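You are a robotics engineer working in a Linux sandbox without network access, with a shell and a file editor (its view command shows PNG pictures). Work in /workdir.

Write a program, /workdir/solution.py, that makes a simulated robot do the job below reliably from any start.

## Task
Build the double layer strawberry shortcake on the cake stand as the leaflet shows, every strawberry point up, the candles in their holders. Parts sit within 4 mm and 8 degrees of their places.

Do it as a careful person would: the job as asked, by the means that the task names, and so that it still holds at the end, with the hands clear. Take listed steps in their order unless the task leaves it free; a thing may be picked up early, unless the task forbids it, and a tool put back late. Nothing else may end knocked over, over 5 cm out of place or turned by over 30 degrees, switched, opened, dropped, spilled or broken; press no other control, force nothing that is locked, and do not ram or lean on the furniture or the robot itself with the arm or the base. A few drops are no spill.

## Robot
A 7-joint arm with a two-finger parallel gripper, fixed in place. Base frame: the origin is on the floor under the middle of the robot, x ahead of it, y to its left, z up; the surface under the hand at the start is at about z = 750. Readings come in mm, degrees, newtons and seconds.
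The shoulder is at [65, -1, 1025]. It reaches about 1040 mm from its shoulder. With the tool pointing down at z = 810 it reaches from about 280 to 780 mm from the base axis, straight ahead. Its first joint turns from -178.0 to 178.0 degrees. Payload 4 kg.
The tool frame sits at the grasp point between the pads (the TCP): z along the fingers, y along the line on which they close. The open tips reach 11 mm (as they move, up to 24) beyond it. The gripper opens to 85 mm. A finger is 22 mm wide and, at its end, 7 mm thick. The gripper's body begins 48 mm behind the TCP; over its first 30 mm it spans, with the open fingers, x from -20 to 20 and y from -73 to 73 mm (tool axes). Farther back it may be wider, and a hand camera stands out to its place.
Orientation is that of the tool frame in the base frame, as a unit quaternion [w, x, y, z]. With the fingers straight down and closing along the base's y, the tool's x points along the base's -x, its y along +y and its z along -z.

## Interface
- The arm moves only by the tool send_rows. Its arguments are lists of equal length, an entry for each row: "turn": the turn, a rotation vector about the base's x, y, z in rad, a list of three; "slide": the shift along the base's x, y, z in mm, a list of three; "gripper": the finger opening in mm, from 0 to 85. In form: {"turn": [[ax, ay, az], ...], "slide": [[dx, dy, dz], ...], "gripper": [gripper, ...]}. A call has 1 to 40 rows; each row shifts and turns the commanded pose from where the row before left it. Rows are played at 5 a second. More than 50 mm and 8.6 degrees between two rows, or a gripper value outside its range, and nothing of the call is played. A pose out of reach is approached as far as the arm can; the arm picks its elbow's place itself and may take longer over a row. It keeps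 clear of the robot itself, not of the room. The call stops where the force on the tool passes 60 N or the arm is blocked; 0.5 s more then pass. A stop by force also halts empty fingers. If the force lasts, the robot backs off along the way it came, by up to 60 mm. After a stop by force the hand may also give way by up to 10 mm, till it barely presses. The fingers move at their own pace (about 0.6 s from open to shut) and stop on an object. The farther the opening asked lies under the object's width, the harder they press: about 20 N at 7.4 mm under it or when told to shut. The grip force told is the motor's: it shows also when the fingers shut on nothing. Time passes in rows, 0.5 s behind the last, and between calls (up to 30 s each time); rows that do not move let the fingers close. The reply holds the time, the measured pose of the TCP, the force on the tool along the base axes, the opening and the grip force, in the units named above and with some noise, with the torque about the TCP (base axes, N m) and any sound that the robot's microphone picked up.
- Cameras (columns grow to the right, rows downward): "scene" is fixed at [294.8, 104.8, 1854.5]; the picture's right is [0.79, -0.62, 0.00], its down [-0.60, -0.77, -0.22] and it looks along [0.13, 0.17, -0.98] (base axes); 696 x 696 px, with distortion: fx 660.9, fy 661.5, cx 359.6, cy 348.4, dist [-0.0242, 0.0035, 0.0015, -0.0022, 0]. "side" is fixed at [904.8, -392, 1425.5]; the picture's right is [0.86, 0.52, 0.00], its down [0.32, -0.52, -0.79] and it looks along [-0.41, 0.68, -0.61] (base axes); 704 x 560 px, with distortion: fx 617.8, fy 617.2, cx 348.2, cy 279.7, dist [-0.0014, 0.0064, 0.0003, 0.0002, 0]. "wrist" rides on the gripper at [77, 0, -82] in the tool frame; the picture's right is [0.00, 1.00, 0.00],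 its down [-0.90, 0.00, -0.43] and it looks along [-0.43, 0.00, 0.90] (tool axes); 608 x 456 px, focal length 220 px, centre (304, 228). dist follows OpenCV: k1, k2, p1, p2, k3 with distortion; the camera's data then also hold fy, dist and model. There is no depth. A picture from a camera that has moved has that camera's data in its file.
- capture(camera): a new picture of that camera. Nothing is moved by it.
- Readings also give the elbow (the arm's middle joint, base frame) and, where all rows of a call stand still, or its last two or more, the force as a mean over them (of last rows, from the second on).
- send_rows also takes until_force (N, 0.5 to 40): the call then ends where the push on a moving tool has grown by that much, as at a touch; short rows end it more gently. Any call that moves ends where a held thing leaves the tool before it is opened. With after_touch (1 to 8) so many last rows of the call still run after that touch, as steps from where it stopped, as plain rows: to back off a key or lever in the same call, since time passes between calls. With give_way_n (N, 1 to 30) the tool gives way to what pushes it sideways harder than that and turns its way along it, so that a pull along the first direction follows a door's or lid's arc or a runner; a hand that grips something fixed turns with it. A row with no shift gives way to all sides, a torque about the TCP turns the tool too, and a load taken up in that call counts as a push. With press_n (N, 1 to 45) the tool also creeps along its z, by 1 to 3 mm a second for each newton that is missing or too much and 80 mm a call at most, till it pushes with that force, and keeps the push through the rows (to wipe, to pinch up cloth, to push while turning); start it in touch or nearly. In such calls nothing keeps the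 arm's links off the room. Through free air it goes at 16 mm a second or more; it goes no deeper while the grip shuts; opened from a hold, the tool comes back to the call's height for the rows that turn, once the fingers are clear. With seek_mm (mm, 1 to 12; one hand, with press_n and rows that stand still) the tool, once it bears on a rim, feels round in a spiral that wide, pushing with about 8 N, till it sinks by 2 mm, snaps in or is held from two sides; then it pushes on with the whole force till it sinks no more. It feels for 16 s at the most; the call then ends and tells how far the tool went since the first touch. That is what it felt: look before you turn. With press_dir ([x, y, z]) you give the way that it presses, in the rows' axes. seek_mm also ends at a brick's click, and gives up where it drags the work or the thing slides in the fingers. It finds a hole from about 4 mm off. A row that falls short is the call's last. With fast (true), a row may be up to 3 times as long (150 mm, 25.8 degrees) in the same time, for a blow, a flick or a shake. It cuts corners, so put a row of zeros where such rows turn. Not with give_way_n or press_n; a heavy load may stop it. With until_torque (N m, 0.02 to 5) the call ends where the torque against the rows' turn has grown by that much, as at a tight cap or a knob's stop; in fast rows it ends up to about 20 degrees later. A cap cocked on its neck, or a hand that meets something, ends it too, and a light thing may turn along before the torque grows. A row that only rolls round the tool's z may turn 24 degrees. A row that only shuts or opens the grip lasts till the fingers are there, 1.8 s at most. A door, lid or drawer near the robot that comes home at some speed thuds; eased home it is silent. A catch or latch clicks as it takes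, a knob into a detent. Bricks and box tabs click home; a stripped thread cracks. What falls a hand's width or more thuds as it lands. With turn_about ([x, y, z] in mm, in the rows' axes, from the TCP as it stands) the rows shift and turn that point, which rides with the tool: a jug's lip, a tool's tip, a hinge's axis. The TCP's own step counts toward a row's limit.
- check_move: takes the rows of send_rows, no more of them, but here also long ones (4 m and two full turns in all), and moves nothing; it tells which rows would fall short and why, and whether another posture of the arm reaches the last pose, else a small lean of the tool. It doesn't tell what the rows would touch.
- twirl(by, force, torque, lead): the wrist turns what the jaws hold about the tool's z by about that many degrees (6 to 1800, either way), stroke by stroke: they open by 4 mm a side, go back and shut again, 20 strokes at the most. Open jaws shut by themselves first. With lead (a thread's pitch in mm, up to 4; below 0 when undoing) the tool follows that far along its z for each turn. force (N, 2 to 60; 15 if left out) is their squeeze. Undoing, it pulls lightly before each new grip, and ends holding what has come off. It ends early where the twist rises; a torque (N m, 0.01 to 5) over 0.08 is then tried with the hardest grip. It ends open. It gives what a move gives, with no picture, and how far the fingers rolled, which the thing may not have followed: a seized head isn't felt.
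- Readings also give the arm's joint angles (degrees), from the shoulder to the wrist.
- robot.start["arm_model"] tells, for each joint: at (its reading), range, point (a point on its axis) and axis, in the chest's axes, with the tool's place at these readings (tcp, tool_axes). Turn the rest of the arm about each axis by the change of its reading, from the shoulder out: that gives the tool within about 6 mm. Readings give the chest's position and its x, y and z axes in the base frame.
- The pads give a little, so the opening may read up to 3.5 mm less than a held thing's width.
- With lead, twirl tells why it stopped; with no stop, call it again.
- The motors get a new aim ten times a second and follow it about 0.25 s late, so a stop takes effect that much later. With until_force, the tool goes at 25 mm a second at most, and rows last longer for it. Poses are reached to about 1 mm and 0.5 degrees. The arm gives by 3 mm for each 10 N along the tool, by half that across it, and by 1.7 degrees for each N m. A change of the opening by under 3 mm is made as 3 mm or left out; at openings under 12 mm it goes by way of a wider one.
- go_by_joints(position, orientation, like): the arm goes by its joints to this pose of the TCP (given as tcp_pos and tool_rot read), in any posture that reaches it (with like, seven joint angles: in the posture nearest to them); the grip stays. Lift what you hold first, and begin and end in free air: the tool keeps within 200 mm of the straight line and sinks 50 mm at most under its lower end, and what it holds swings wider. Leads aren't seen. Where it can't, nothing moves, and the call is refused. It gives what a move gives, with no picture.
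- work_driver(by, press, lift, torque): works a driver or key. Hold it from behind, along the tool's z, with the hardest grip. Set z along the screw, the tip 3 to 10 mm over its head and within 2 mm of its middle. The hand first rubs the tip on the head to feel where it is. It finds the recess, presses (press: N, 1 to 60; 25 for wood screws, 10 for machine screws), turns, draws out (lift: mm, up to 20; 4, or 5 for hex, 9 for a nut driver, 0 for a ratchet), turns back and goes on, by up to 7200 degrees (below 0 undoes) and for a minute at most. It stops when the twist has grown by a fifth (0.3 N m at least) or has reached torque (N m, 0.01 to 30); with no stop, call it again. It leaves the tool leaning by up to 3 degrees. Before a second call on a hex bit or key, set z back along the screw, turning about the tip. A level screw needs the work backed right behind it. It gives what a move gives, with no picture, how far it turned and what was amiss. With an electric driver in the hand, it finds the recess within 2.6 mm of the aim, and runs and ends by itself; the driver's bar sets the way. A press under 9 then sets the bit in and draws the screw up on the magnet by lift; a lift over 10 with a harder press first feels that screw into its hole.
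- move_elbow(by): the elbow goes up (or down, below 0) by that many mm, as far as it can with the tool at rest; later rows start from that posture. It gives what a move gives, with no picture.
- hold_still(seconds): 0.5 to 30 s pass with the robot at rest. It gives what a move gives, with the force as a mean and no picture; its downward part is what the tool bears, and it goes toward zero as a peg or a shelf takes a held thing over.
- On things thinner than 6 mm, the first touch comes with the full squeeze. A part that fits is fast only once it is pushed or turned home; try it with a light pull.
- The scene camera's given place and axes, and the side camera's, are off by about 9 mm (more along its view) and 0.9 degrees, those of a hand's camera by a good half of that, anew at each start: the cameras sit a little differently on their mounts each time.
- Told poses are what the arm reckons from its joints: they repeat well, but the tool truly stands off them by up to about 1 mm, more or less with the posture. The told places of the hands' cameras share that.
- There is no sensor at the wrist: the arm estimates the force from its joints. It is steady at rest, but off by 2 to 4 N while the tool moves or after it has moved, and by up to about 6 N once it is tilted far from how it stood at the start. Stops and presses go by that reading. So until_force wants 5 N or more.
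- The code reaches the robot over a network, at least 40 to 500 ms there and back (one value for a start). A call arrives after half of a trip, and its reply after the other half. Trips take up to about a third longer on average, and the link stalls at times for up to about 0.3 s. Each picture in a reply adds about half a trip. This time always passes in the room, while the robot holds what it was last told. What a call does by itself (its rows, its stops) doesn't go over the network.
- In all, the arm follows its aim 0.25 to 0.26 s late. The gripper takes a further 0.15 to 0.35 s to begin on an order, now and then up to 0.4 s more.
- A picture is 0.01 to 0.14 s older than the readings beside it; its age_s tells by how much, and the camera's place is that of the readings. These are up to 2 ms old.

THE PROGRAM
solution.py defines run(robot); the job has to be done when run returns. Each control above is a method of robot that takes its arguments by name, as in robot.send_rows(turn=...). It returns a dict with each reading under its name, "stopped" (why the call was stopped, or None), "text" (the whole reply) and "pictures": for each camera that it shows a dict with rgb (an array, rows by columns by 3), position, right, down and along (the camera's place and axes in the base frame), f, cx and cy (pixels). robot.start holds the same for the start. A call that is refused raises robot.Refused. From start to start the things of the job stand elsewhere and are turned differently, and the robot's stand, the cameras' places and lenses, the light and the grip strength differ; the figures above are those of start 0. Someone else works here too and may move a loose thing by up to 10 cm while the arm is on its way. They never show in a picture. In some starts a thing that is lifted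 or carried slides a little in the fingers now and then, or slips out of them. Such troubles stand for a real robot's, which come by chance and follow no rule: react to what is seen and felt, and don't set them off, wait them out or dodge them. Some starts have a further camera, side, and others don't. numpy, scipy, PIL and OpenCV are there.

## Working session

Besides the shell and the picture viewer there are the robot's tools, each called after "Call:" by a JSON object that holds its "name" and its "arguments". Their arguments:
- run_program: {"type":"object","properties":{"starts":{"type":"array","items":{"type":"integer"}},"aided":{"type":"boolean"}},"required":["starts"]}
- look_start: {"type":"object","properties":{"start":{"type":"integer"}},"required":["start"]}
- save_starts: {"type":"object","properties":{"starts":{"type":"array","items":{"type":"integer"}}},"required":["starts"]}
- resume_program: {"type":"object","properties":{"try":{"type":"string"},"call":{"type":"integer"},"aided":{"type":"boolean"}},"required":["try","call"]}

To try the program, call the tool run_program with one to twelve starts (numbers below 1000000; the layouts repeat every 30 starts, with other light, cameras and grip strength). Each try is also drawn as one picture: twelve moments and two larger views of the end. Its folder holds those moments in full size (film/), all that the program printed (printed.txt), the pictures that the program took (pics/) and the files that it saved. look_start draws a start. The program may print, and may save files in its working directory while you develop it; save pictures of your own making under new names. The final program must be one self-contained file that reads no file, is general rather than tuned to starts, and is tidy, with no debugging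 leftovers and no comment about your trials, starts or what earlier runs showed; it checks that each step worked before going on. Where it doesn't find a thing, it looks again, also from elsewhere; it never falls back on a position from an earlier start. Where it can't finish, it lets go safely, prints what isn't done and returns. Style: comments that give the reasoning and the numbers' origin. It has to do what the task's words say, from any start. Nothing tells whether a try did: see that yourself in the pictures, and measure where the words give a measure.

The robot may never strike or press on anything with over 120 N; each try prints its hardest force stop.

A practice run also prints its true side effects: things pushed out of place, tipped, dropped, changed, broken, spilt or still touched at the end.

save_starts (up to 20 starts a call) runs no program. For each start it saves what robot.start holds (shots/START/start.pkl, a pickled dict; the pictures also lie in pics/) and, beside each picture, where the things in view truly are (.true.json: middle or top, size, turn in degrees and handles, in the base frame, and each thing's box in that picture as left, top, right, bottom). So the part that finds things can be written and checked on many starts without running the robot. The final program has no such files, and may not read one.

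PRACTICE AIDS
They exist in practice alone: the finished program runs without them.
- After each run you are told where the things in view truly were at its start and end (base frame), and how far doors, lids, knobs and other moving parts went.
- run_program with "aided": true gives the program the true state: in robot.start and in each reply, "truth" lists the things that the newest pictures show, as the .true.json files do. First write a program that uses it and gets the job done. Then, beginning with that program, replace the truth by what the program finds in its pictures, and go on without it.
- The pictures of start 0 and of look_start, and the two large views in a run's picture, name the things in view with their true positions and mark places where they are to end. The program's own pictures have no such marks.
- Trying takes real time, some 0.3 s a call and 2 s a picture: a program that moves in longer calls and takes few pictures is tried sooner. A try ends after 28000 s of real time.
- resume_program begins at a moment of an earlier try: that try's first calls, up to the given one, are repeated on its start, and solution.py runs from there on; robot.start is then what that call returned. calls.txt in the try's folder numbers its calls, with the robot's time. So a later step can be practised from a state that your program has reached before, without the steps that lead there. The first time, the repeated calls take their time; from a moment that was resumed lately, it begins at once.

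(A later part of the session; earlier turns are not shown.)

```bash
cd /workdir; cat src/p4_hand.py src/p5_bench.py
```

```text
# ---------------------------------------------------------------------------------------------
# The arm
# ---------------------------------------------------------------------------------------------

SHOULDER = np.array([60., 0., 1025.])
CAMERA = np.array([77., 0., -82.])   # the hand camera, in the tool frame
TIP = 23.5                           # nearly shut fingers reach so far beyond the TCP


class Trouble(Exception):
    """A step did not work."""


class Dropped(Trouble):
    """What was held has left the fingers."""


def pointing(azimuth, lean=0.):
    """Tool axes with the fingers down and the camera toward `azimuth`; `lean` swings the tips that way."""
    return spin(flat(azimuth - 90), lean) @ np.column_stack([flat(azimuth), flat(azimuth - 90), -UP])


def facing(azimuth, point, period=180.):
    """Of the azimuths that are a period apart, the one that points most nearly away from the robot."""
    return azimuth_of(point) + wrap(azimuth - azimuth_of(point), period)


def camera_at(point, azimuth, lean):
    """The tool pose that puts the hand camera at this point."""
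    rot = pointing(azimuth, lean)
    return Pose(point - rot @ CAMERA, rot)


def backed(pose, by):
    """The tool pose, drawn back along its fingers."""
    return shifted(pose, -by * pose.rot[:, 2])


def twist_of(pose):
    """How far the last joint is turned from facing outward. It ends at half a turn."""
    return wrap(azimuth_of(pose.rot[:, 1]) + 90 - azimuth_of(pose.pos))


def reachable(pose):
    """The tool pose, drawn toward the robot as far as need be. By the arm's model the wrist is
    310 mm behind the TCP, and gets 735 mm from the shoulder."""
    arm = backed(pose, 310).pos - SHOULDER
    beyond = np.hypot(*arm[:2]) - np.sqrt(max(733 ** 2 - arm[2] ** 2, 0))
    return shifted(pose, flat(azimuth_of(arm), -max(beyond, 0)))


def in_reach(pose):
    return abs(twist_of(pose)) < 150 and apart(reachable(pose).pos, pose.pos) == 0


def hand_points(opening):
    """Points on the outside of the hand, in the tool frame: the pads, the knuckles, the body with
    the wrist behind it, and the camera. The task gives the first three; the rest is generous."""
    half = opening / 2
    pads = [(x, side * y, z) for x in (-11, -4, 4, 11) for y in (half, half + 7) for z in (TIP, 12, 0, -12) for side in (1, -1)]
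    knuckles = [(x, side * (half + y), z) for x in (-18, -6, 6, 18) for y, z in ((18, -16), (31, -30), (31, -48), (15, -48), (0, -48))
                for side in (1, -1)]
    body = [flat(a, 46) - depth * UP for a in range(0, 360, 20) for depth in range(78, 260, 20)]
    camera = [CAMERA + (x, y, z) for x in (-20, 0, 20) for y in (-30, -15, 0, 15, 30) for z in (-25, 10)]
    return np.vstack([pads, knuckles, body, camera])


def ease(rows):
    """The share of a move that is done after each row, starting and ending gently."""
    return (1 - np.cos(np.linspace(0, np.pi, rows + 1)[1:])) / 2


def line(start, end, speed=170.):
    """A pose for each row of a straight move; at most 34 mm and 7.6 degrees a row, under the robot's limits."""
    turn = np.degrees(Rotation.from_matrix(end.rot @ start.rot.T).magnitude())
    seconds = max(np.linalg.norm(end.pos - start.pos) / speed, turn / 38) * np.pi / 2
    return [between(start, end, share) for share in ease(int(5 * seconds) + 1)]


def hop(start, end):
    """The rows of a quick move that rises 20 mm above its higher end, crosses over and comes down.
    The three parts overlap, which saves time and keeps what is held from swinging."""
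    rows = max(12, len(line(start, Pose(at(end.pos, start.pos[2]), end.rot), 210.)))
    across = [between(start, end, share) for share in np.pad(ease(rows), (3, 1), constant_values=(0, 1))]
    first, last = start.pos[2], end.pos[2]
    top = max(first, last) + 20
    heights = np.concatenate([first + (top - first) * ease(7), np.full(rows - 7, top), top + (last - top) * ease(4)])
    return [Pose(at(row.pos, z), row.rot) for row, z in zip(across, heights)]


class Hand:
    def __init__(self, robot):
        self.robot = robot
        self.readings = robot.start
        self.opening = 85.             # the order that goes with every row
        self.load = np.zeros((0, 3))   # while a thing is held: points on its outside, in the tool frame,
        self.confirm = None            # and a function that tells whether it still is

    @property
    def pose(self):
        w, x, y, z = self.readings['tool_rot']
        return Pose(np.array(self.readings['tcp_pos'], float), Rotation.from_quat([x, y, z, w]).as_matrix())

    @property
    def width(self):
        return self.readings['width']

    @property
    def squeeze(self):
        return self.readings['grip_force']

    def holds(self):
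        """Empty fingers read up to 0.2 N, or the motor's full force once they are shut."""
        return self.squeeze > .25 and self.width > 3

    def wait(self, seconds):
        self.readings = self.robot.hold_still(seconds=seconds)

    def mean_squeeze(self, count):
        """The grip force scatters by 0.3 N, so it is read several times, half a second apart."""
        forces = [self.squeeze]
        while len(forces) < count:
            self.wait(.5)
            forces.append(self.squeeze)
        return np.mean(forces)

    def grip(self, opening, rows=2):
        self.opening = float(opening)
        still = [[0., 0., 0.]] * rows
        self.readings = self.robot.send_rows(turn=still, slide=still, gripper=[self.opening] * rows)

    def carry(self, load=(), confirm=None):
        self.load, self.confirm = np.reshape(load, (-1, 3)), confirm or self.holds

    def forget(self):
        self.load, self.confirm = np.zeros((0, 3)), None

    def release(self, opening):
        self.forget()
        self.grip(opening, 3)

    def follow(self, poses, **options):
        """Plays the poses as rows. Returns False where a touch that was asked for ended them."""
        # The last row is repeated, as the arm follows a quarter of a second late.
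        poses = [reachable(pose) for pose in poses + poses[-1:] * 2]
        end = poses[-1]
        while poses:
            steps = list(zip([self.pose] + poses, poses[:40]))
            self.readings = self.robot.send_rows(
                turn=[Rotation.from_matrix(b.rot @ a.rot.T).as_rotvec().tolist() for a, b in steps],
                slide=[(b.pos - a.pos).tolist() for a, b in steps], gripper=[self.opening] * len(steps), **options)
            done, stopped = len(steps), self.readings['stopped']
            if stopped and 'left the tool' in stopped:
                # A soft thing that settles in the grip sets this stop off too: then go on from the nearest row.
                self.wait(.5)
                done = 1 + np.argmin([np.linalg.norm(b.pos - self.pose.pos) + 100 * np.linalg.norm(b.rot - self.pose.rot)
                                      for _, b in steps])
            elif stopped and options:
                return False
            elif stopped:
                raise Trouble(f'the arm was stopped ({stopped})')
            if self.confirm and (stopped or not self.holds()) and not self.confirm():
                self.forget()
                raise Dropped('what was held slipped out of the fingers')
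            poses = poses[done:]
            if poses and (stopped or np.linalg.norm(poses[0].pos - self.pose.pos) > 48):
                poses[:1] = line(self.pose, poses[0])   # the arm first catches up with its rows
        if np.linalg.norm(self.pose.pos - end.pos) > 10:
            raise Trouble('a place is out of reach')
        return True

    def move(self, pose, speed=170., **options):
        return self.follow(line(self.pose, pose, speed), **options)

    def rise(self, by, speed=100.):
        self.move(shifted(self.pose, by * UP), speed)

    def settle(self, pose):
        """A move ends up to 1 mm off, but the reading is good to 0.1 mm, so the rest can be made up."""
        for _ in range(3):
            if np.linalg.norm(self.pose.pos - pose.pos) < .3:
                break
            self.move(pose, 30.)

    def way_to(self, pose):
        """The rows of a straight move. A long turn goes by way of facing outward, as the last joint must.
        Before or after a deep lean the turn is made with the fingers down, or the wrist would flip over."""
        start = self.pose
        twists = np.linspace(twist_of(start), twist_of(pose), 3)
        if abs(tilt_of(pose) - tilt_of(start)) < 50:
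            twists = twists[1:2] if np.ptp(twists) > 140 else []
        middle = (start.pos + pose.pos) / 2
        stops = [start] + [Pose(middle, pointing(azimuth_of(middle) + twist)) for twist in twists] + [pose]
        return [row for a, b in zip(stops, stops[1:]) for row in line(a, b)]

    def flipped(self):
        """A wrist that has flipped over leaves the last joint too little travel."""
        return abs(self.readings['joint angles'][4]) > 90

    def swing(self, pose):
        """Goes by the joints, into the elbow-up posture from which the whole board is in reach."""
        x, y, z, w = Rotation.from_matrix(pose.rot).as_quat()
        self.readings = self.robot.go_by_joints(position=pose.pos.tolist(), orientation=[w, x, y, z],
                                                like=[float(azimuth_of(pose.pos)), 20, 0, 90, 0, 70, 0])


# ---------------------------------------------------------------------------------------------
# Where things are, and how the hand gets about between them
# ---------------------------------------------------------------------------------------------

TABLE = 750.     # as the task gives it, roughly; only the first looks rest on it
LEAFLET = 165.   # its foot stands so far behind the middle of the stand, and it leans back by 30 degrees


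class Bench:
    def __init__(self, robot):
        self.robot = robot
        self.hand = Hand(robot)
        self.mount = np.zeros(6)
        self.board = TABLE + 10
        self.stand = None        # its pose, as last seen
        self.bottom = BottomLayer()
        self.top = TopLayer()
        self.heading = 0.        # the direction of the row in which the kit is laid out
        self.behind = np.zeros(3)   # across that row, toward the leaflet
        self.headway = 110.      # whatever is not known yet stays under this height above the board
        self.loose = {'berry': [], 'candle': []}     # feet of those that stand ready to be taken
        self.fixed = {'berry': [], 'candle': []}     # feet of those that stand in view on the cake
        self.dismissed = []      # spots that held nothing when looked at closely
        self.strength = None     # the gripper's full force

    # ----- getting about -----

    def floors(self):
        """What things can rest on, as upright cylinders: the middle of the top, and the radius."""
        floors = [(at(self.stand.pos, self.board + DISH_HEIGHT), STAND_RADIUS)]
        for layer in (self.bottom, self.top):
            floors += [(layer.tin, TIN_RADIUS), (layer.pos, LAYER_RADIUS)]
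        return floors

    def posts(self):
        """All that the hand could run into, in the same form."""
        posts = self.floors() + [(at(self.stand.pos, self.board + RIM_HEIGHT), STAND_RADIUS), (self.bottom.pos + 25 * UP, 38.)]
        posts += [(placed(self.bottom, peak + height * UP), radius) for peak in PEAKS for height, radius in ((12, 15.5), (PEAK_HEIGHT, 13))]
        posts += [(placed(self.top, ring + 5.6 * UP), 20.6) for ring in RINGS]
        posts += [(placed(self.top, holder + HOLDER_HEIGHT * UP), 7.7) for holder in HOLDERS]
        posts += [(foot + 30 * UP, BERRY_WIDTH / 2) for foot in self.loose['berry'] + self.fixed['berry']]
        posts += [(foot + 77 * UP, 5.) for foot in self.loose['candle'] + self.fixed['candle']]
        if self.behind.any():   # the leaflet, as a flight of steps that are nearly straight
            posts += [(self.stand.pos + (LEAFLET + .57 * height + 3000) * self.behind + (height + 30) * UP, 3000.)
                      for height in range(0, 270, 30)]
        return posts

    def headroom(self, poses, points, margin, blankets=()):
        """For each tool pose, how far the points are above all that lies under them or within `margin` beside them."""
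        tops, radii = map(np.array, zip(*self.posts(), *blankets))
        rooms = []
        for pose in poses:
            world = placed(pose, points)
            under = np.linalg.norm(world[:, None, :2] - tops[:, :2], axis=2) < radii + margin
            rooms.append(np.min(world[:, 2] - np.where(under, tops[:, 2], self.board).max(axis=1)))
        return np.array(rooms)

    def withdraw(self):
        """Takes the empty hand up over everything, the leaflet included, and into its usual posture."""
        hand = self.hand
        with contextlib.suppress(Trouble):
            hand.move(Pose(at(hand.pose.pos, max(hand.pose.pos[2], self.board + 330)), hand.pose.rot))
        if hand.flipped() and hand.pose.pos[2] > self.board + 250:
            hand.swing(reachable(Pose(hand.pose.pos, pointing(azimuth_of(hand.pose.pos)))))

    def travel(self, pose, opening=None):
        """Goes to the pose, or to as far above it as is clear by 12 mm, with the fingers at this opening.
        The way stays low, so that a thing that slips out does not fall far."""
        hand = self.hand
        if hand.flipped() and not hand.confirm:
            self.withdraw()
        opening = hand.opening if opening is None else opening
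        way = [hand.pose] + hand.way_to(pose)
        blankets = [(self.stand.pos + self.headway * UP, 2000.), (self.bottom.pos + PEAK_HEIGHT * UP, LAYER_RADIUS),
                    (self.top.pos + HOLDER_HEIGHT * UP, LAYER_RADIUS)]
        points = np.vstack([hand_points(opening), hand_points(hand.opening), hand.load])
        for _ in range(2):   # once more, as a row that is raised may have to come nearer, over something else
            spots = np.array([row.pos for row in way])
            clear = spots[:, 2] - self.headroom(way, points, 15., blankets) + 12
            # It climbs at 45 degrees and is up 25 mm early, since the arm cuts corners.
            gone = np.append(0, np.cumsum(np.linalg.norm(np.diff(spots[:, :2], axis=0), axis=1)))
            heights = np.max(clear - np.maximum(abs(gone[:, None] - gone) - 25, 0), axis=1)
            way = [reachable(Pose(at(row.pos, max(row.pos[2], height)), row.rot)) for row, height in zip(way, heights)]
        if way[0].pos[2] > hand.pose.pos[2] + 3:
            way[:1] = line(hand.pose, way[0], 120.)
        hand.opening = opening
        hand.follow(way)

    # ----- looking -----

    def look(self):
        return View(self.robot.capture(camera='wrist')['pictures']['wrist'], self.mount)

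    def look_down(self, point, height=205., lean=10.):
        """From 205 mm up a layer fills the part of the picture that the open fingers leave free."""
        self.travel(camera_at(point + height * UP, azimuth_of(point), lean), None if self.hand.confirm else 85.)
        return self.look()

    def lookouts(self):
        """Views from high above that together cover the board and all sides of the cake."""
        for along, behind in ((0, -110), (-250, -70), (250, -70), (-170, 100), (170, 100), (0, -220)):
            yield self.look_down(self.stand.pos + flat(self.heading, along) + behind * self.behind, 350., 14.)

    def stand_guesses(self):
        """Rough places of the stand: by the fixed cameras, and where the arm hides it, by the hand's."""
        for picture in self.robot.start['pictures'].values():
            yield from find_rims(View(picture), self.board, np.zeros(3), 900)
        for turn in (0, 45, -45, 90, -90):
            azimuth = azimuth_of(self.robot.start['tcp_pos']) + turn
            self.hand.swing(camera_at(flat(azimuth, 560) + (TABLE + 450) * UP, azimuth, 15))
            yield from find_rims(self.look(), self.board, np.zeros(3), 900)

    def overview(self):
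        """Finds the stand and the two layers, roughly, from high above. Returns the picture."""
        for guess in self.stand_guesses():
            # From a little nearer than the stand, the berries in front of it are clear of the fingers.
            azimuth = azimuth_of(guess)
            self.hand.swing(camera_at(at(guess - flat(azimuth, 70), TABLE + 440), azimuth, 15))
            self.hand.wait(.5)
            view = self.look()
            for stand in find_rims(view, self.board, guess):
                discs = find_discs(view, (0, 0, 1), self.board + TIN_HEIGHT + LAYER_THICKNESS, LAYER_RADIUS, guess, 450)
                layers = [centre for _, centre in discs if apart(centre, stand) > 200][:2]
                if len(layers) == 2:
                    # Only the top layer has yellow holders near its middle.
                    around = np.array([[7 * UP + flat(a, r) for a in range(0, 360, 5)] for r in range(15, 45, 3)])
                    layers.sort(key=lambda centre: sample(pinkness(view), view.project(centre + around)).min())
                    self.stand = standing(stand)
                    self.top.note(standing(layers[0]))
                    self.bottom.note(standing(layers[1]))
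                    return view
        raise Trouble('the stand and the two layers were not found')

    def feel_height(self):
        """Pictures tell heights only to 2 mm, too little for a pinch that ends 2 mm above the sponge.
        So the shut fingers touch the empty dish; shutting them also shows the gripper's full force.
        Returns a picture of the stand."""
        hand = self.hand
        for _ in range(3):
            dish = Pose(self.stand.pos + (DISH_HEIGHT + TIP) * UP, pointing(azimuth_of(self.stand.pos)))
            self.travel(shifted(dish, 120 * UP), 0.)
            hand.move(shifted(dish, 25 * UP))
            self.strength = hand.squeeze
            touched = not hand.move(shifted(dish, -30 * UP), 8., until_force=6)
            board = hand.pose.pos[2] - TIP - DISH_HEIGHT
            hand.rise(110)
            # Had the stand been moved meanwhile, the touch may have been on its rim.
            view = self.look_down(self.stand.pos, 330.)
            for stand in find_rims(view, self.board, self.stand.pos):
                self.stand = standing(stand)
                if touched and apart(stand, dish.pos) < 70:
                    self.board, self.stand = board, standing(at(stand, board))
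                    return view
        raise Trouble('the dish of the stand was not felt')

    def calibrate_camera(self, views):
        """The told camera pose is off by several mm, more than a ring or a holder forgives. The
        berries beside each layer serve as targets; pictures of them are added to the given ones."""
        overview = views[0]
        spots = [overview.on_level(patch.mean(axis=0), self.board + 13) for patch in blobs(red_mask(overview), 50)]
        # Those printed on the leaflet seem to lie far behind the stand.
        spots = [spot for spot in spots
                 if apart(spot, self.stand.pos) < 500 and apart(spot, np.zeros(2)) < apart(self.stand.pos, np.zeros(2)) + 100]
        if not spots:
            raise Trouble('no berries were found')
        for layer, poses in ((self.bottom, ((0, 28), (-80, -12), (80, 20))), (self.top, ((80, -12), (0, 0), (-80, 20)))) * 2:
            group = np.mean(sorted(spots, key=lambda spot: apart(spot, layer.pos))[:7], axis=0)
            for twist, lean in poses:
                azimuth = azimuth_of(group) + twist
                self.travel(camera_at(group - 235 * pointing(azimuth, lean - 14)[:, 2], azimuth, lean), 85.)
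                views.append(self.look())
            found = layer is self.top and calibrate(views, self.stand)
            if found:
                self.mount, self.loose['berry'] = found
                for view in views:
                    view.camera = varied(view.told, self.mount)
                return
        raise Trouble('the hand camera could not be calibrated')

    def find_stand(self):
        for height in (270., 270., 360.):
            view = self.look_down(at(self.stand.pos, self.board), height)
            for stand in find_rims(view, self.board, self.stand.pos, hidden=.45):   # a layer may lie across the rim
                moved = apart(stand, self.stand.pos)
                self.stand, share = fit([view], STAND, standing(stand), (0, 1), (10, 4, 2))
                if share > .4 and moved < 30:
                    return
        raise Trouble('the stand was not found')

    def find_layer(self, layer, *levels):
        """Notes the pose of a layer that lies level at one of these heights, and returns the picture.
        Where it is not just where it was, looks round for it."""
        for height in (205., 205., 300., 205.):
            # At the edge of its reach the arm has to lean outward.
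            view = self.look_down(at(layer.pos, levels[0]), height, 18. if apart(layer.pos, np.zeros(2)) > 720 else 10.)
            pose, lead = max((fit_layer(view, layer, z) for z in levels), key=lambda fitted: fitted[1])
            if lead > 7:   # the best of thousands of wrong poses has 4 to 6; a bare layer 9 to 22
                layer.note(pose)
                return view
            for _, centre in find_discs(view, (0, 0, 1), levels[0], LAYER_RADIUS, layer.pos, 130)[:1]:
                layer.note(Pose(centre, layer.rot))
        raise Trouble('a sponge layer was not found lying level')

    def approach(self, layer, pose, opening=None):
        """Brings the tool to a pose just over a layer, and returns a picture from there. If that does
        not show the layer where it was, it is looked up anew, and the hand follows it."""
        self.travel(pose, opening)
        view, before = self.look(), layer.pos
        if apart(fit_layer(view, layer, before[2])[0].pos, before) < 4:
            return view
        self.find_layer(layer, before[2])
        by = layer.pos - before
        if apart(before, self.stand.pos) < 25:   # it went with the stand, and so did all else on it
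            self.stand = shifted(self.stand, by)
            self.fixed = {name: [foot + by for foot in feet] for name, feet in self.fixed.items()}
            if layer is self.top:
                self.bottom.note(shifted(self.bottom, by))
        self.travel(shifted(pose, by), opening)
        return self.look()

    def survey(self):
        views = [self.overview(), self.feel_height()]
        self.calibrate_camera(views)
        on_tin = self.board + TIN_HEIGHT + LAYER_THICKNESS
        self.find_layer(self.top, on_tin)
        self.find_stand()
        self.find_layer(self.bottom, on_tin)
        self.heading = azimuth_of(self.top.pos - self.bottom.pos)
        self.behind = flat(facing(self.heading + 90, self.stand.pos))
        self.find_candles(views)
        if len(self.loose['candle']) < len(HOLDERS):
            self.find_candles(self.lookouts())
        if len(self.loose['candle']) >= len(HOLDERS):
            self.headway = 30.   # now only a berry can turn up where none was
        # The berries beside the bottom layer go first: that frees the way to its tin.
        self.loose['berry'].sort(key=lambda spot: -apart(spot, self.top.pos))

    # ----- things that are not where they should be -----

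    def unknown(self, view, kind):
        """The patches of this kind's colour that no known thing accounts for."""
        known = covered(view, kind.shape, self.loose[kind.name] + self.fixed[kind.name])
        return blobs(kind.mask(view) & ~known, 25)

    def on_bench(self, spot):
        return apart(spot, self.stand.pos) < 550 and (spot - self.stand.pos) @ self.behind < LEAFLET

    def find_candles(self, views):
        """Notes the candles that stand in their sockets."""
        foot = self.board + CANDLE_FOOT
        for view in views:
            for patch in self.unknown(view, CANDLES):
                # The middle of what shows of such a candle is 41 mm above its foot.
                candle, share = fit([view], CANDLE_TOP, standing(at(view.on_level(patch.mean(axis=0), foot + 41), foot)), (0, 1), (4, 2))
                if share > .7 and self.on_bench(candle.pos) and all(apart(candle.pos, other) > 20 for other in self.loose['candle']):
                    self.loose['candle'].append(candle.pos)
            if len(self.loose['candle']) >= len(HOLDERS):
                return

    def sightings(self, view, kind):
        """Where the unknown things of this kind lie that the picture shows."""
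        spots = []
        for patch in self.unknown(view, kind):
            pixel = patch.mean(axis=0)
            hits = [view.on_level(pixel, top[2] + kind.radius) for top, _ in self.floors()]
            hits = [hit for hit, (top, radius) in zip(hits, self.floors()) if apart(hit, top) < radius]
            spot = max(hits + [view.on_level(pixel, self.board + kind.radius)], key=lambda hit: hit[2])
            x, y, depth = (spot - view.camera.pos) @ view.camera.rot
            area = len(patch) * (depth / view.focal[0]) ** 2 * depth / np.linalg.norm([x, y, depth])
            if area > kind.area and self.on_bench(spot) and sum(apart(spot, other) < 25 for other in self.dismissed) < 2:
                spots.append(spot)
        return spots

    def inspect(self, kind, spot):
        """The pose of a thing that may lie any way, from views on three sides of it, or None."""
        for turn in (0, 60):
            azimuth = azimuth_of(spot) + turn
            views, patches = [], []
            for ahead, aside in ((-25, 110), (65, 0), (-25, -110)):
                self.travel(camera_at(spot + flat(azimuth, ahead) + flat(azimuth + 90, aside) + 160 * UP, azimuth, 5), 60.)
                view = self.look()
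                misses = [(apart(view.on_level(patch.mean(axis=0), spot[2]), spot), patch) for patch in self.unknown(view, kind)]
                near = [patch for miss, patch in misses if miss < 60]
                if near:
                    views.append(view)
                    patches.append(max(near, key=len))
            if len(views) > 1:
                pose, share = kind.fit(views, patches)
                if share > .5:
                    return pose
        self.dismissed.append(spot)
        return None

    def find_stray(self, kind):
        """Looks for a thing that fell or was moved: from here first, then from all round. Returns its pose, or None."""
        for view in itertools.chain([self.look()], self.lookouts()):
            for spot in self.sightings(view, kind):
                pose = self.inspect(kind, spot)
                if pose is not None:
                    return pose
        return None
```

```bash
cd /workdir; cat src/p6_job.py
```

```text
# ---------------------------------------------------------------------------------------------
# The job
# ---------------------------------------------------------------------------------------------

BERRY_GRIP = 31.     # the TCP above a berry's base: the tips end under its widest part, and just above a ring
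CANDLE_GRIP = 56.    # the TCP above a candle's foot
HANG = 48.           # so steeply the top layer hangs when its weight is right under the pinched holder


def rolled(layer, holder, radius, angle):
    """A layer that is tipped up by this holder, about a line `radius` behind the middle of its underside."""
    azimuth = yaw_of(layer) + azimuth_of(holder)
    return turned(layer, spin(flat(azimuth - 90), angle), layer.pos - flat(azimuth, radius) - LAYER_THICKNESS * UP)


def misfit(layer, goal):
    """How far the worst of the berries' places is off because the layer is. It counts toward their 4 mm."""
    return max(apart(placed(layer, place), placed(goal, place)) for place in layer.places)


def plan_nudges(layer, goal):
    """One or two pushes, as (knob, shift of the layer's middle), that bring the layer to the goal.
    A flat thing that is pushed slowly moves along the force, and turns by lever times shift over
    the square of its friction radius."""
    radius = layer.friction_radius
    wanted = np.append((goal.pos - layer.pos)[:2], radius * np.radians(wrap(yaw_of(goal) - yaw_of(layer))))
    plans = []
    for chosen in itertools.chain(itertools.combinations(layer.knobs, 1), itertools.combinations(layer.knobs, 2)):
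        effect = np.hstack([[[1, 0], [0, 1], np.cross(UP, layer.rot @ knob)[:2] / radius] for knob in chosen])
        pushes = np.linalg.lstsq(effect, wanted, rcond=None)[0]
        # What is left over, plus the errors that the pushes bring in: 0.5 mm each and a tenth of their length.
        error = np.linalg.norm(effect @ pushes - wanted) + .5 * len(chosen) + .1 * np.linalg.norm(pushes)
        plans.append((error, [(knob, at(push, 0)) for knob, push in zip(chosen, pushes.reshape(-1, 2))]))
    return min(plans, key=lambda plan: plan[0])[1]


def righting_lean(in_hand):
    """The lean of the tool at which a held thing is upright."""
    return np.degrees(np.arctan2(in_hand.rot[0, 2], -in_hand.rot[2, 2]))


def holding(in_hand, foot, rot):
    """The tool pose with these axes that puts a held thing's foot at `foot`."""
    return Pose(foot - rot @ in_hand.pos, rot)


class Job(Bench):

    # ----- the layers -----

    def goal_of(self, layer, z):
        """The leaflet shows the cake square to the row in which the kit is laid out. Of the turns
        that look like that, the layer gets the smallest."""
        return standing(at(self.stand.pos, z), yaw_of(layer) + wrap(self.heading - yaw_of(layer), layer.period))

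    def nudge(self, layer, knob, push):
        """Pushes a peak or a holder with the inside of one open finger; a pinch would squash the layer out of true."""
        hand = self.hand
        spot, along = placed(layer, knob), push / np.linalg.norm(push)
        astride = Pose(spot + (TIP + layer.knob_height) * UP, pointing(facing(azimuth_of(push) + 90, spot)))
        self.travel(shifted(astride, 30 * UP), layer.knob_width + 12)
        hand.move(astride, 60.)
        turn = np.degrees(np.cross(spot - layer.pos, push)[2] / layer.friction_radius ** 2)
        layer.note(standing(layer.pos + push, yaw_of(layer) + turn))
        # Finger, arm and cream give by 2.4 mm together before the layer starts to slide.
        touch = shifted(astride, ((hand.width - layer.knob_width) / 2 + 2.4) * along)
        hand.follow(line(astride, touch, 15.) + line(touch, shifted(touch, placed(layer, knob) - spot), 8.))
        hand.move(shifted(hand.pose, -3 * along), 30.)
        hand.rise(25)

    def centre(self, layer):
        """Nudges a layer that lies on the stand, or on the cake, into its place. Returns that place."""
        for slack in (1.2, 1.2, 1.4, 1.6, 1.8, 2., 2.4, 2.8, 3.2, 3.6):
            view = self.find_layer(layer, layer.pos[2])
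            layer.deform(strain_of(view, layer))   # anew each time, as the sponge slowly recovers
            layer.note(fit([view], layer.shape, layer.pose, (0, 1, 5), (3, 2))[0])
            goal = self.goal_of(layer, layer.pos[2])
            if misfit(layer, goal) < slack:
                return goal
            for knob, push in plan_nudges(layer, goal):
                self.nudge(layer, knob, push)
        raise Trouble('a layer could not be centred')

    def draw_bottom(self, z):
        """The layer is too wide for the fingers and too soft to be held out by its edge. So one cream
        peak is pinched and raised just over the stand's rim, and the layer is drawn along by it."""
        hand, layer, goal = self.hand, self.bottom, self.goal_of(self.bottom, z)
        lead = azimuth_of(goal.pos - layer.pos) - (yaw_of(layer) + yaw_of(goal)) / 2
        peak = min(PEAKS, key=lambda peak: abs(wrap(azimuth_of(peak) - lead)))
        azimuth = facing(yaw_of(layer) + azimuth_of(peak), placed(layer, peak))
        grasp = Pose(peak + (TIP + 2.3) * UP, pointing(azimuth - yaw_of(layer)))   # in the layer's frame
        self.approach(layer, shifted(chain(layer, grasp), 50 * UP), 40.)
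        start, end = chain(layer, grasp), chain(goal, grasp)
        layer.touched = True
        hand.move(start, 60.)
        # The peak gives slowly, so the grip closes in steps, each over the 3 mm that the gripper needs.
        # They end at about 6.5 N, which holds it and leaves no mark (measured with grippers of 16 to 35 N).
        for wider in (7, 3.5, 0):
            hand.grip(np.interp(self.strength, (16, 28), (19, 20.3)) + wider, 8)
        hand.carry()
        raised = max(start.pos[2], end.pos[2]) + 8
        with contextlib.suppress(Dropped):
            hand.move(Pose(at(start.pos, raised), start.rot), 20.)
            # Drawn faster than about 25 mm/s, the layer takes the loose tin along.
            hand.move(Pose(at(end.pos, raised), end.rot), 22.)
            hand.move(shifted(end, UP), 20.)
        left = chain(hand.pose, inverse(grasp))
        layer.note(standing(at(left.pos, layer.pos[2]), yaw_of(left)))
        hand.release(40)
        hand.rise(45)

    def place_bottom(self):
        layer = self.bottom
        in_dish, on_tin = (self.board + height + LAYER_THICKNESS for height in (DISH_HEIGHT, TIN_HEIGHT))
        for _ in range(4):
            self.draw_bottom(in_dish)
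            self.find_stand()
            # Within 25 mm of the middle it has come off the rim.
            self.find_layer(layer, in_dish if apart(layer.pos, self.stand.pos) < 25 else on_tin)
            if apart(layer.pos, self.stand.pos) < 25:
                goal = self.centre(layer)
                # The berries are aimed halfway between their places on the layer and those over the stand.
                middle = chain(inverse(layer), between(layer, goal, .5))
                layer.places = [placed(middle, gap) for gap in GAPS]
                return
        raise Trouble('the bottom layer could not be drawn onto the stand')

    def pinch_holder(self, holder, firmer):
        """The holders are all that the top layer can be taken by. A pinch of 6 to 8 N carries its
        4.7 N and hardly marks it; the openings that give it were measured with grippers of 16 to 34 N.
        Returns the tool's pose in the layer's frame."""
        hand, layer = self.hand, self.top
        # Leaning by 11 degrees keeps the far layer in reach; the lower corners of the tips just clear it.
        # The pads sit 1 mm inward, the way in which the holder creeps between them.
        rot = pointing(azimuth_of(holder), 11)
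        grasp = Pose(holder - flat(azimuth_of(holder)) + 3.7 * UP - TIP * rot[:, 2], rot)
        view = self.approach(layer, shifted(chain(layer, grasp), 25 * UP), 26.)
        layer.note(fit_holders(view, layer))
        layer.touched = True
        hand.move(chain(layer, grasp), 50.)
        hand.settle(chain(layer, grasp))
        for less in (0, .35, .7, 1.05):
            hand.grip(np.interp(self.strength, (16, 26), (10.8, 11.6)) - firmer - less, 1)
            hand.wait(.5)   # the first squeeze is twice as hard, till the sponge has given way
            if hand.squeeze > 6.3:
                hand.carry()
                return grasp
            hand.release(26)
            hand.wait(1.5)
        raise Trouble('the top layer could not be gripped')

    def carry_top(self, z, firmer):
        """One holder cannot hold the layer level. So it is rolled up over the edge of its tin till it
        hangs, carried that way, and rolled down again from the two farthest peaks. The holder creeps
        out of the pads by up to 1 mm a second, so all this is one brisk move."""
        hand, layer = self.hand, self.top
        holder = max(HOLDERS, key=lambda holder: apart(placed(layer, holder), np.zeros(2)))
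        grasp = self.pinch_holder(holder, firmer)
        goal = self.goal_of(layer, z)
        outward = flat(yaw_of(layer) + azimuth_of(holder))
        edge = TIN_RADIUS + (layer.pos - layer.tin) @ outward if layer.pos[2] > layer.tin[2] + 20 else LAYER_RADIUS
        # It rises off the edge in the last third of the roll, when it nearly hangs.
        up = [shifted(rolled(layer, holder, edge, HANG * s), (min(1, 4 * s) + 10 * max(0, 3 * s - 2) ** 2) * UP) for s in ease(10)]
        down = [shifted(rolled(goal, holder, 83., HANG * (1 - s)), (5 - 4.5 * s) * UP) for s in np.append(0, ease(11))]
        up, down = ([chain(pose, grasp) for pose in poses] for poses in (up, down))
        with contextlib.suppress(Dropped):
            hand.follow(up + hop(up[-1], down[0]) + down[1:])
        left = chain(hand.pose, inverse(grasp))
        layer.note(standing(at(left.pos, z if apart(left.pos, goal.pos) < 150 else layer.pos[2]), yaw_of(left)))
        hand.release(26)
        hand.wait(1.5)
        hand.move(backed(hand.pose, 30), 60.)

    def place_top(self):
        layer = self.top
        on_cake = self.bottom.pos[2] + PEAK_HEIGHT + LAYER_THICKNESS
        for attempt in range(4):
            self.carry_top(on_cake, .2 * attempt)
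            if layer.pos[2] == on_cake:
                self.fixed['berry'] = []   # the lower ones are out of view now
                self.centre(layer)
                return
            # It slipped out early, and lies on its tin again or on the board.
            self.find_layer(layer, layer.tin[2] + LAYER_THICKNESS, self.board + LAYER_THICKNESS)
        raise Trouble('the top layer could not be carried onto the cake')

    # ----- taking up berries and candles -----

    def clearest(self, poses, opening, approach):
        """The first of the tool poses at which the hand is clear of everything, there and `approach` mm
        back along the fingers; else the nearest to that. None if even that is far from clear."""
        poses = [pose for pose in poses if in_reach(pose) and in_reach(backed(pose, approach))]
        rooms = []
        for pose in poses:
            rooms.append(self.headroom([pose, backed(pose, approach)], hand_points(opening), 1.5).min())
            if rooms[-1] > .5:
                return pose
        return poses[np.argmax(rooms)] if rooms and max(rooms) > -3 else None

    def shows_held(self, in_hand):
        """A berry is gripped too lightly for the force to tell whether it is still there."""
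        expected = chain(self.hand.pose, in_hand)
        seen, share = fit([self.look()], BERRY, expected, (0, 1, 2), (10, 5, 2))
        return share > .45 and np.linalg.norm(seen.pos - expected.pos) < 9

    def take_berry(self, berry, grasp):
        """Returns the berry's pose in the tool frame. The fingers stop about 0.6 mm short of their order,
        so its very width gives about 1 N, ten times its weight. Told 1 mm less at once, they now and
        then jerk and dent it; so the order falls in small steps, each from a wider opening."""
        hand = self.hand
        width = np.ptp(placed(berry, BERRY[0].cloud) @ grasp.rot[:, 1])
        # One that does not stand on the board has little room round it. It may also lean, and is then wider than it seems.
        awkward = berry.pos[2] > self.board + 2
        if not hand.move(grasp, 90., **{'until_force': 6} if awkward else {}):
            hand.move(backed(grasp, 60))
            raise Dropped('a finger met something beside the berry')
        hand.settle(grasp)
        wider = (-1., -.4) if awkward else ()
        for less in (*wider, .1, .3, .5, .8, 1.1, 1.5, 1.9, 2.3, 2.8):
            hand.grip(width - less, 1)
            if hand.mean_squeeze(2) > .55:
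                in_hand = chain(inverse(hand.pose), berry)
                hand.carry(placed(in_hand, BERRY[0].cloud), lambda: self.shows_held(in_hand))
                return in_hand
            hand.grip(width + 6, 1)
        hand.move(backed(grasp, 60))
        raise Dropped('there was no berry between the fingers')

    def take_candle(self, candle, grasp):
        """Returns the candle's pose in the tool frame. Wax takes the full grip."""
        hand = self.hand
        hand.move(grasp, 70.)
        hand.settle(grasp)
        hand.grip(0, 5)
        if not hand.holds():
            hand.release(26)
            hand.move(backed(grasp, 60))
            raise Dropped('there was no candle between the fingers')
        in_hand = chain(inverse(hand.pose), candle)
        hand.carry(placed(in_hand, CANDLE[0].cloud))
        return in_hand

    def put_on_tin(self, shape, in_hand):
        """Sets the held thing down on the free tin: upright if it is a berry and leaning the hand can
        right it, else lying so that it can be taken the right way round. The tin's height leaves
        room for a hand that leans by 80 degrees, and a berry rights itself from 20."""
        hand, tin = self.hand, self.bottom.tin
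        lean = righting_lean(in_hand)
        if shape is BERRY and -45 < lean < 150:   # a hand that leans backward is only in reach if it is turned aside
            rot = pointing(azimuth_of(tin) + 110 * (lean < 0), np.clip(lean, -25, 80))
        else:
            rot = pointing(azimuth_of(tin) + 90)
        pose = Pose(tin + 150 * UP - rot @ hand.load.mean(axis=0), rot)
        pose = shifted(pose, (1 - self.headroom([pose], np.vstack([hand_points(hand.width), hand.load]), 0.)[0]) * UP)
        self.travel(shifted(pose, 25 * UP))
        hand.move(pose, 30.)
        hand.release(hand.width + 12)
        hand.move(backed(pose, 45), 60.)
        self.look_down(tin)

    # ----- the berries -----

    def berry_grasp(self, berry, azimuth, leans):
        """The fingers take the berry 14 mm above its base, by the azimuth nearest to the given one that has room."""
        rots = [pointing(azimuth + turn + back, lean) for turn in sorted(range(-90, 90, 15), key=abs) for back in (0, 180) for lean in leans]
        return self.clearest([Pose(placed(berry, 14 * UP) - (BERRY_GRIP - 14) * rot[:, 2], rot) for rot in rots], 40., 25.)

    def recover_berry(self):
        """Finds a berry that fell or was moved and makes it the next to be taken, standing it up if need be."""
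        for _ in range(6):
            berry = self.find_stray(BERRIES)
            if berry is None:
                return
            if tilt_of(berry) < 12:
                foot = placed(berry, 13 * UP) - 13 * UP
                if self.berry_grasp(standing(foot), azimuth_of(foot), (0,)) is not None:
                    self.loose['berry'].insert(0, foot)
                    return
            # With the camera on the side of the point, leaning the hand outward turns the point up.
            grasp = self.berry_grasp(berry, azimuth_of(berry.rot[:, 2]), (-20, 0, 25) if tilt_of(berry) > 60 else (0, 25, -20))
            if grasp is None:
                raise Trouble('a fallen berry lies where the fingers have no room')
            try:
                self.travel(backed(grasp, 50), 40.)
                self.hand.move(backed(grasp, 30))
                in_hand = self.take_berry(berry, grasp)
                self.hand.move(backed(grasp, 25), 60.)
                self.put_on_tin(BERRY, in_hand)
            except Trouble:
                if self.hand.confirm:   # only empty fingers can try again
                    raise
                self.look_down(berry.pos, 150.)

    def pick_berry(self, twist):
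        """Takes the next standing berry. Returns its pose in the tool frame."""
        loose = self.loose['berry']
        if not loose:
            self.recover_berry()
        if not loose:
            raise Trouble('no loose berry was found')
        berry = standing(loose.pop(0))
        grasp = self.berry_grasp(berry, azimuth_of(berry.pos) + twist, (0,))
        if grasp is None:
            raise Dropped('the berry cannot be taken from above')
        self.travel(shifted(grasp, 60 * UP), 40.)
        seen, share = fit([self.look()], BERRY, berry, (0, 1))
        if share < .55 or apart(seen.pos, berry.pos) > 4:
            raise Dropped('the berry is no longer where it was')
        in_hand = self.take_berry(seen, shifted(grasp, seen.pos - berry.pos))
        self.hand.rise(25)
        return in_hand

    def place_berry(self, layer, place):
        """Returns where the berry then stands."""
        hand = self.hand
        goal = placed(layer, place)
        # Between peaks and next to holders, the fingers have room on the line through the cake's middle.
        rot = pointing(facing(azimuth_of(goal - layer.pos) + 90, goal))
        in_hand = self.pick_berry(twist_of(Pose(goal, rot)))
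        view = self.approach(layer, holding(in_hand, goal + 40 * UP, rot))
        goal, expected = placed(layer, place), chain(hand.pose, in_hand)
        berry, share = fit([view], BERRY, expected, (0, 1), (10, 5, 2))
        if apart(berry.pos, expected.pos) > 1.3:   # it slid, and its size in the picture has to tell how far down
            berry, share = fit([view], BERRY, berry, (0, 1, 2), (4, 2, 2))
        if share < .45 or np.linalg.norm(berry.pos - expected.pos) > 12:
            hand.forget()
            raise Dropped('the berry is not in the fingers')
        down = shifted(hand.pose, goal - berry.pos)
        hand.move(shifted(down, 9 * UP), 50.)
        hand.settle(shifted(down, 9 * UP))
        hand.move(shifted(down, .5 * UP), 30.)
        hand.release(37)
        hand.rise(45)
        berry, share = fit([self.look()], BERRY, standing(goal), (0, 1))
        if share < .55:
            raise Dropped('the berry does not stand in its place')
        return berry.pos

    def fill(self, layer, place):
        """A berry that stands too far off is taken up and set down again. It has 1.8 mm of play in a
        ring; with the layer's own error that keeps it well within 4 mm. The slack grows with each try."""
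        slack = 1.8
        for _ in range(10):
            try:
                foot = self.place_berry(layer, place)
            except Dropped:
                self.recover_berry()
                continue
            if apart(foot, placed(layer, place)) < slack:
                self.fixed['berry'].append(foot)
                return
            self.loose['berry'].insert(0, foot)
            slack = min(slack + .4, 3.)
        raise Trouble('a berry could not be placed')

    def check_berries(self, layer):
        """Looks at all places at once. Returns those that hold no standing berry."""
        view = self.approach(layer, camera_at(layer.pos + 230 * UP, azimuth_of(layer.pos), 8.), 85.)
        self.fixed['berry'], empty = [], []
        for place in layer.places:
            berry, share = fit([view], BERRY, standing(placed(layer, place)), (0, 1), (4, 2))
            if share > .55 and apart(berry.pos, placed(layer, place)) < 3:
                self.fixed['berry'].append(berry.pos)
            else:
                empty.append(place)
        return empty

    def lay_berries(self, layer, empty):
        for _ in range(4):
            for place in empty:
                self.fill(layer, place)
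            empty = self.check_berries(layer)
            if not empty:
                return
            for _ in empty:
                self.recover_berry()
        raise Trouble('not all berries stayed in their places')

    # ----- the candles -----

    def pick_lying_candle(self, candle):
        """Takes it across, as deep as there is room, with the camera on the side of the wick where the
        last joint allows. Returns its pose in the tool frame."""
        azimuth = azimuth_of(candle.rot[:, 2])
        rots = [pointing(azimuth + back, lean) for back in (0, 180) for lean in (0, -20, 20)]
        grasp = self.clearest([Pose(placed(candle, station * UP) - (TIP - depth) * rot[:, 2], rot) for rot in rots
                               for station in (52, 58, 46, 40) for depth in (8, 5, 3)], 18., 25.)
        if grasp is None:
            raise Trouble('a fallen candle lies where the fingers have no room')
        self.travel(backed(grasp, 50), 18.)
        self.hand.move(backed(grasp, 30))
        in_hand = self.take_candle(candle, grasp)
        self.hand.move(backed(grasp, 25), 60.)
        return in_hand

    def pick_candle(self, lost):
        """Takes the next candle; one that was lost goes first. Returns its pose in the tool frame."""
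        loose = self.loose['candle']
        for _ in range(4 * (lost or not loose)):
            candle = self.find_stray(CANDLES)
            if candle is None:
                break
            if min(tilt_of(candle), 180 - tilt_of(candle)) < 15:   # it is back in a socket, or in a holder
                middle = placed(candle, 34 * UP)
                on_cake = apart(middle, self.top.pos) < LAYER_RADIUS
                loose.insert(0, at(middle, self.top.pos[2] + HOLDER_HEIGHT - SOCKET_DEPTH if on_cake else self.board + CANDLE_FOOT))
                break
            in_hand = self.pick_lying_candle(candle)
            if -25 < righting_lean(in_hand) < 115:
                return in_hand
            self.put_on_tin(CANDLE, in_hand)
        if not loose:
            raise Trouble('no loose candle was found')
        candle = standing(loose.pop(0))
        # Turned as it will be over the cake, the hand errs alike at both ends of the way.
        rots = [pointing(azimuth_of(self.top.pos) + turn) for turn in (0, 30, -30, 60, -60)]
        grasp = self.clearest([Pose(candle.pos + CANDLE_GRIP * UP, rot) for rot in rots], 22., 25.)
        if grasp is None:
            raise Trouble('a candle stands where the fingers have no room')
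        self.travel(shifted(grasp, 55 * UP), 22.)
        seen, share = fit([self.look()], CANDLE_TOP, candle, (0, 1), (10, 4, 2))
        if share < .55:
            raise Dropped('the candle is no longer where it was')
        in_hand = self.take_candle(seen, shifted(grasp, seen.pos - candle.pos))
        self.hand.rise(30, 50.)
        return in_hand

    def feel_candle(self, in_hand):
        """A picture cannot tell a candle that slid down from one that swung. Touching the tin with its
        foot gives the height, and then the picture gives the rest. Returns its pose in the tool frame."""
        hand, tin = self.hand, self.bottom.tin
        rot = pointing(azimuth_of(tin), righting_lean(in_hand))
        self.travel(holding(in_hand, tin + 15 * UP, rot))
        if hand.move(holding(in_hand, tin - 12 * UP, rot), 8., until_force=6):
            raise Trouble('the held candle did not touch the tin')
        candle = chain(hand.pose, in_hand)
        in_hand = chain(inverse(hand.pose), Pose(at(candle.pos, tin[2]), candle.rot))
        hand.rise(20)
        view = self.look()
        candle, _ = fit([view], CANDLE_END, chain(hand.pose, in_hand), (0, 1), (14, 6, 2))
        candle, _ = fit([view], CANDLE, candle, (0, 1, 3, 4), (14, 6, 2))
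        return chain(inverse(hand.pose), candle)

    def insert_candle(self, in_hand, holder):
        hand = self.hand
        seat = holder + (HOLDER_HEIGHT - SOCKET_DEPTH) * UP
        for _ in range(4):
            rots = [pointing(azimuth_of(self.top.pos) + turn, righting_lean(in_hand)) for turn in (0, 25, -25, 50, -50)]
            home = self.clearest([holding(in_hand, placed(self.top, seat), rot) for rot in rots], 18., 0.)
            if home is None:
                raise Trouble('there is no room for the hand at a holder')
            view = self.approach(self.top, shifted(home, 28 * UP))
            expected = chain(hand.pose, in_hand)
            candle, share = fit([view], CANDLE_END, expected, (0, 1), (12, 5, 2))
            if share > .45 and apart(candle.pos, expected.pos) < 1.5:
                # Candle and holders are measured in one picture, so that the arm's and the camera's errors cancel.
                # Seen against the holder, the foot seems 1 mm nearer to the camera than it is (measured).
                foot = placed(fit_holders(view, self.top), seat)
                home = shifted(hand.pose, foot - candle.pos + flat(azimuth_of(view.camera.pos - foot)))
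                hand.move(shifted(home, (SOCKET_DEPTH + 3) * UP), 50.)
                hand.settle(shifted(home, (SOCKET_DEPTH + 3) * UP))
                hand.move(home, 12., until_force=7)
                if hand.pose.pos[2] < home.pos[2] + 2:
                    hand.release(18)
                    hand.move(backed(hand.pose, 55), 80.)
                    return foot
                hand.rise(20)
            in_hand = self.feel_candle(in_hand)
        raise Trouble('a candle would not go into its holder')

    def seated(self, view, foot):
        candle, share = fit([view], CANDLE_TOP, standing(foot), (0, 1), (4, 2))
        return share > .5 and apart(candle.pos, foot) < 2.5

    def place_candle(self, holder):
        for attempt in range(6):
            try:
                foot = self.insert_candle(self.pick_candle(lost=attempt > 0), holder)
            except Dropped:
                continue
            if self.seated(self.look(), foot):
                self.fixed['candle'].append(foot)
                return
        raise Trouble('a candle could not be placed')

    def place_candles(self):
        # The farthest holder first: then the hand and its camera have the others to themselves.
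        for holder in sorted(self.top.knobs, key=lambda holder: -apart(placed(self.top, holder), np.zeros(2))):
            self.place_candle(holder)

    def check_cake(self):
        """Whatever the last steps may have knocked is put right."""
        self.lay_berries(self.top, [])
        view = self.look_down(self.top.pos + 70 * self.behind, 230., 0.)
        if not all(self.seated(view, foot) for foot in self.fixed['candle']):
            raise Trouble('a candle does not stand in its holder')

    # ----- all of it -----

    def let_go(self):
        """Sets down what is still held where it is, and takes the hand away."""
        hand = self.hand
        hand.forget()
        if hand.holds():
            hand.move(Pose(at(hand.pose.pos, self.board + TIP), hand.pose.rot), 15., until_force=5)
            hand.release(min(hand.width + 12, 85))
        self.withdraw()


def run(robot):
    job = Job(robot)
    steps = [('finding the parts', job.survey),
             ('the bottom layer', job.place_bottom),
             ('the eight lower berries', lambda: job.lay_berries(job.bottom, job.bottom.places)),
             ('the top layer', job.place_top),
             ('the six upper berries', lambda: job.lay_berries(job.top, job.top.places)),
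             ('the candles', job.place_candles),
             ('the last check', job.check_cake)]
    for k, (_, step) in enumerate(steps):
        try:
            step()
        except (Trouble, robot.Refused) as trouble:
            print(f'Stopped, as {trouble}. Not done:', ', '.join(name for name, _ in steps[k:]))
            break
    else:
        print('The cake is built.')
    try:
        job.let_go()
    except (Trouble, robot.Refused) as trouble:
        print(f'The hand could not be taken away, as {trouble}.')
```

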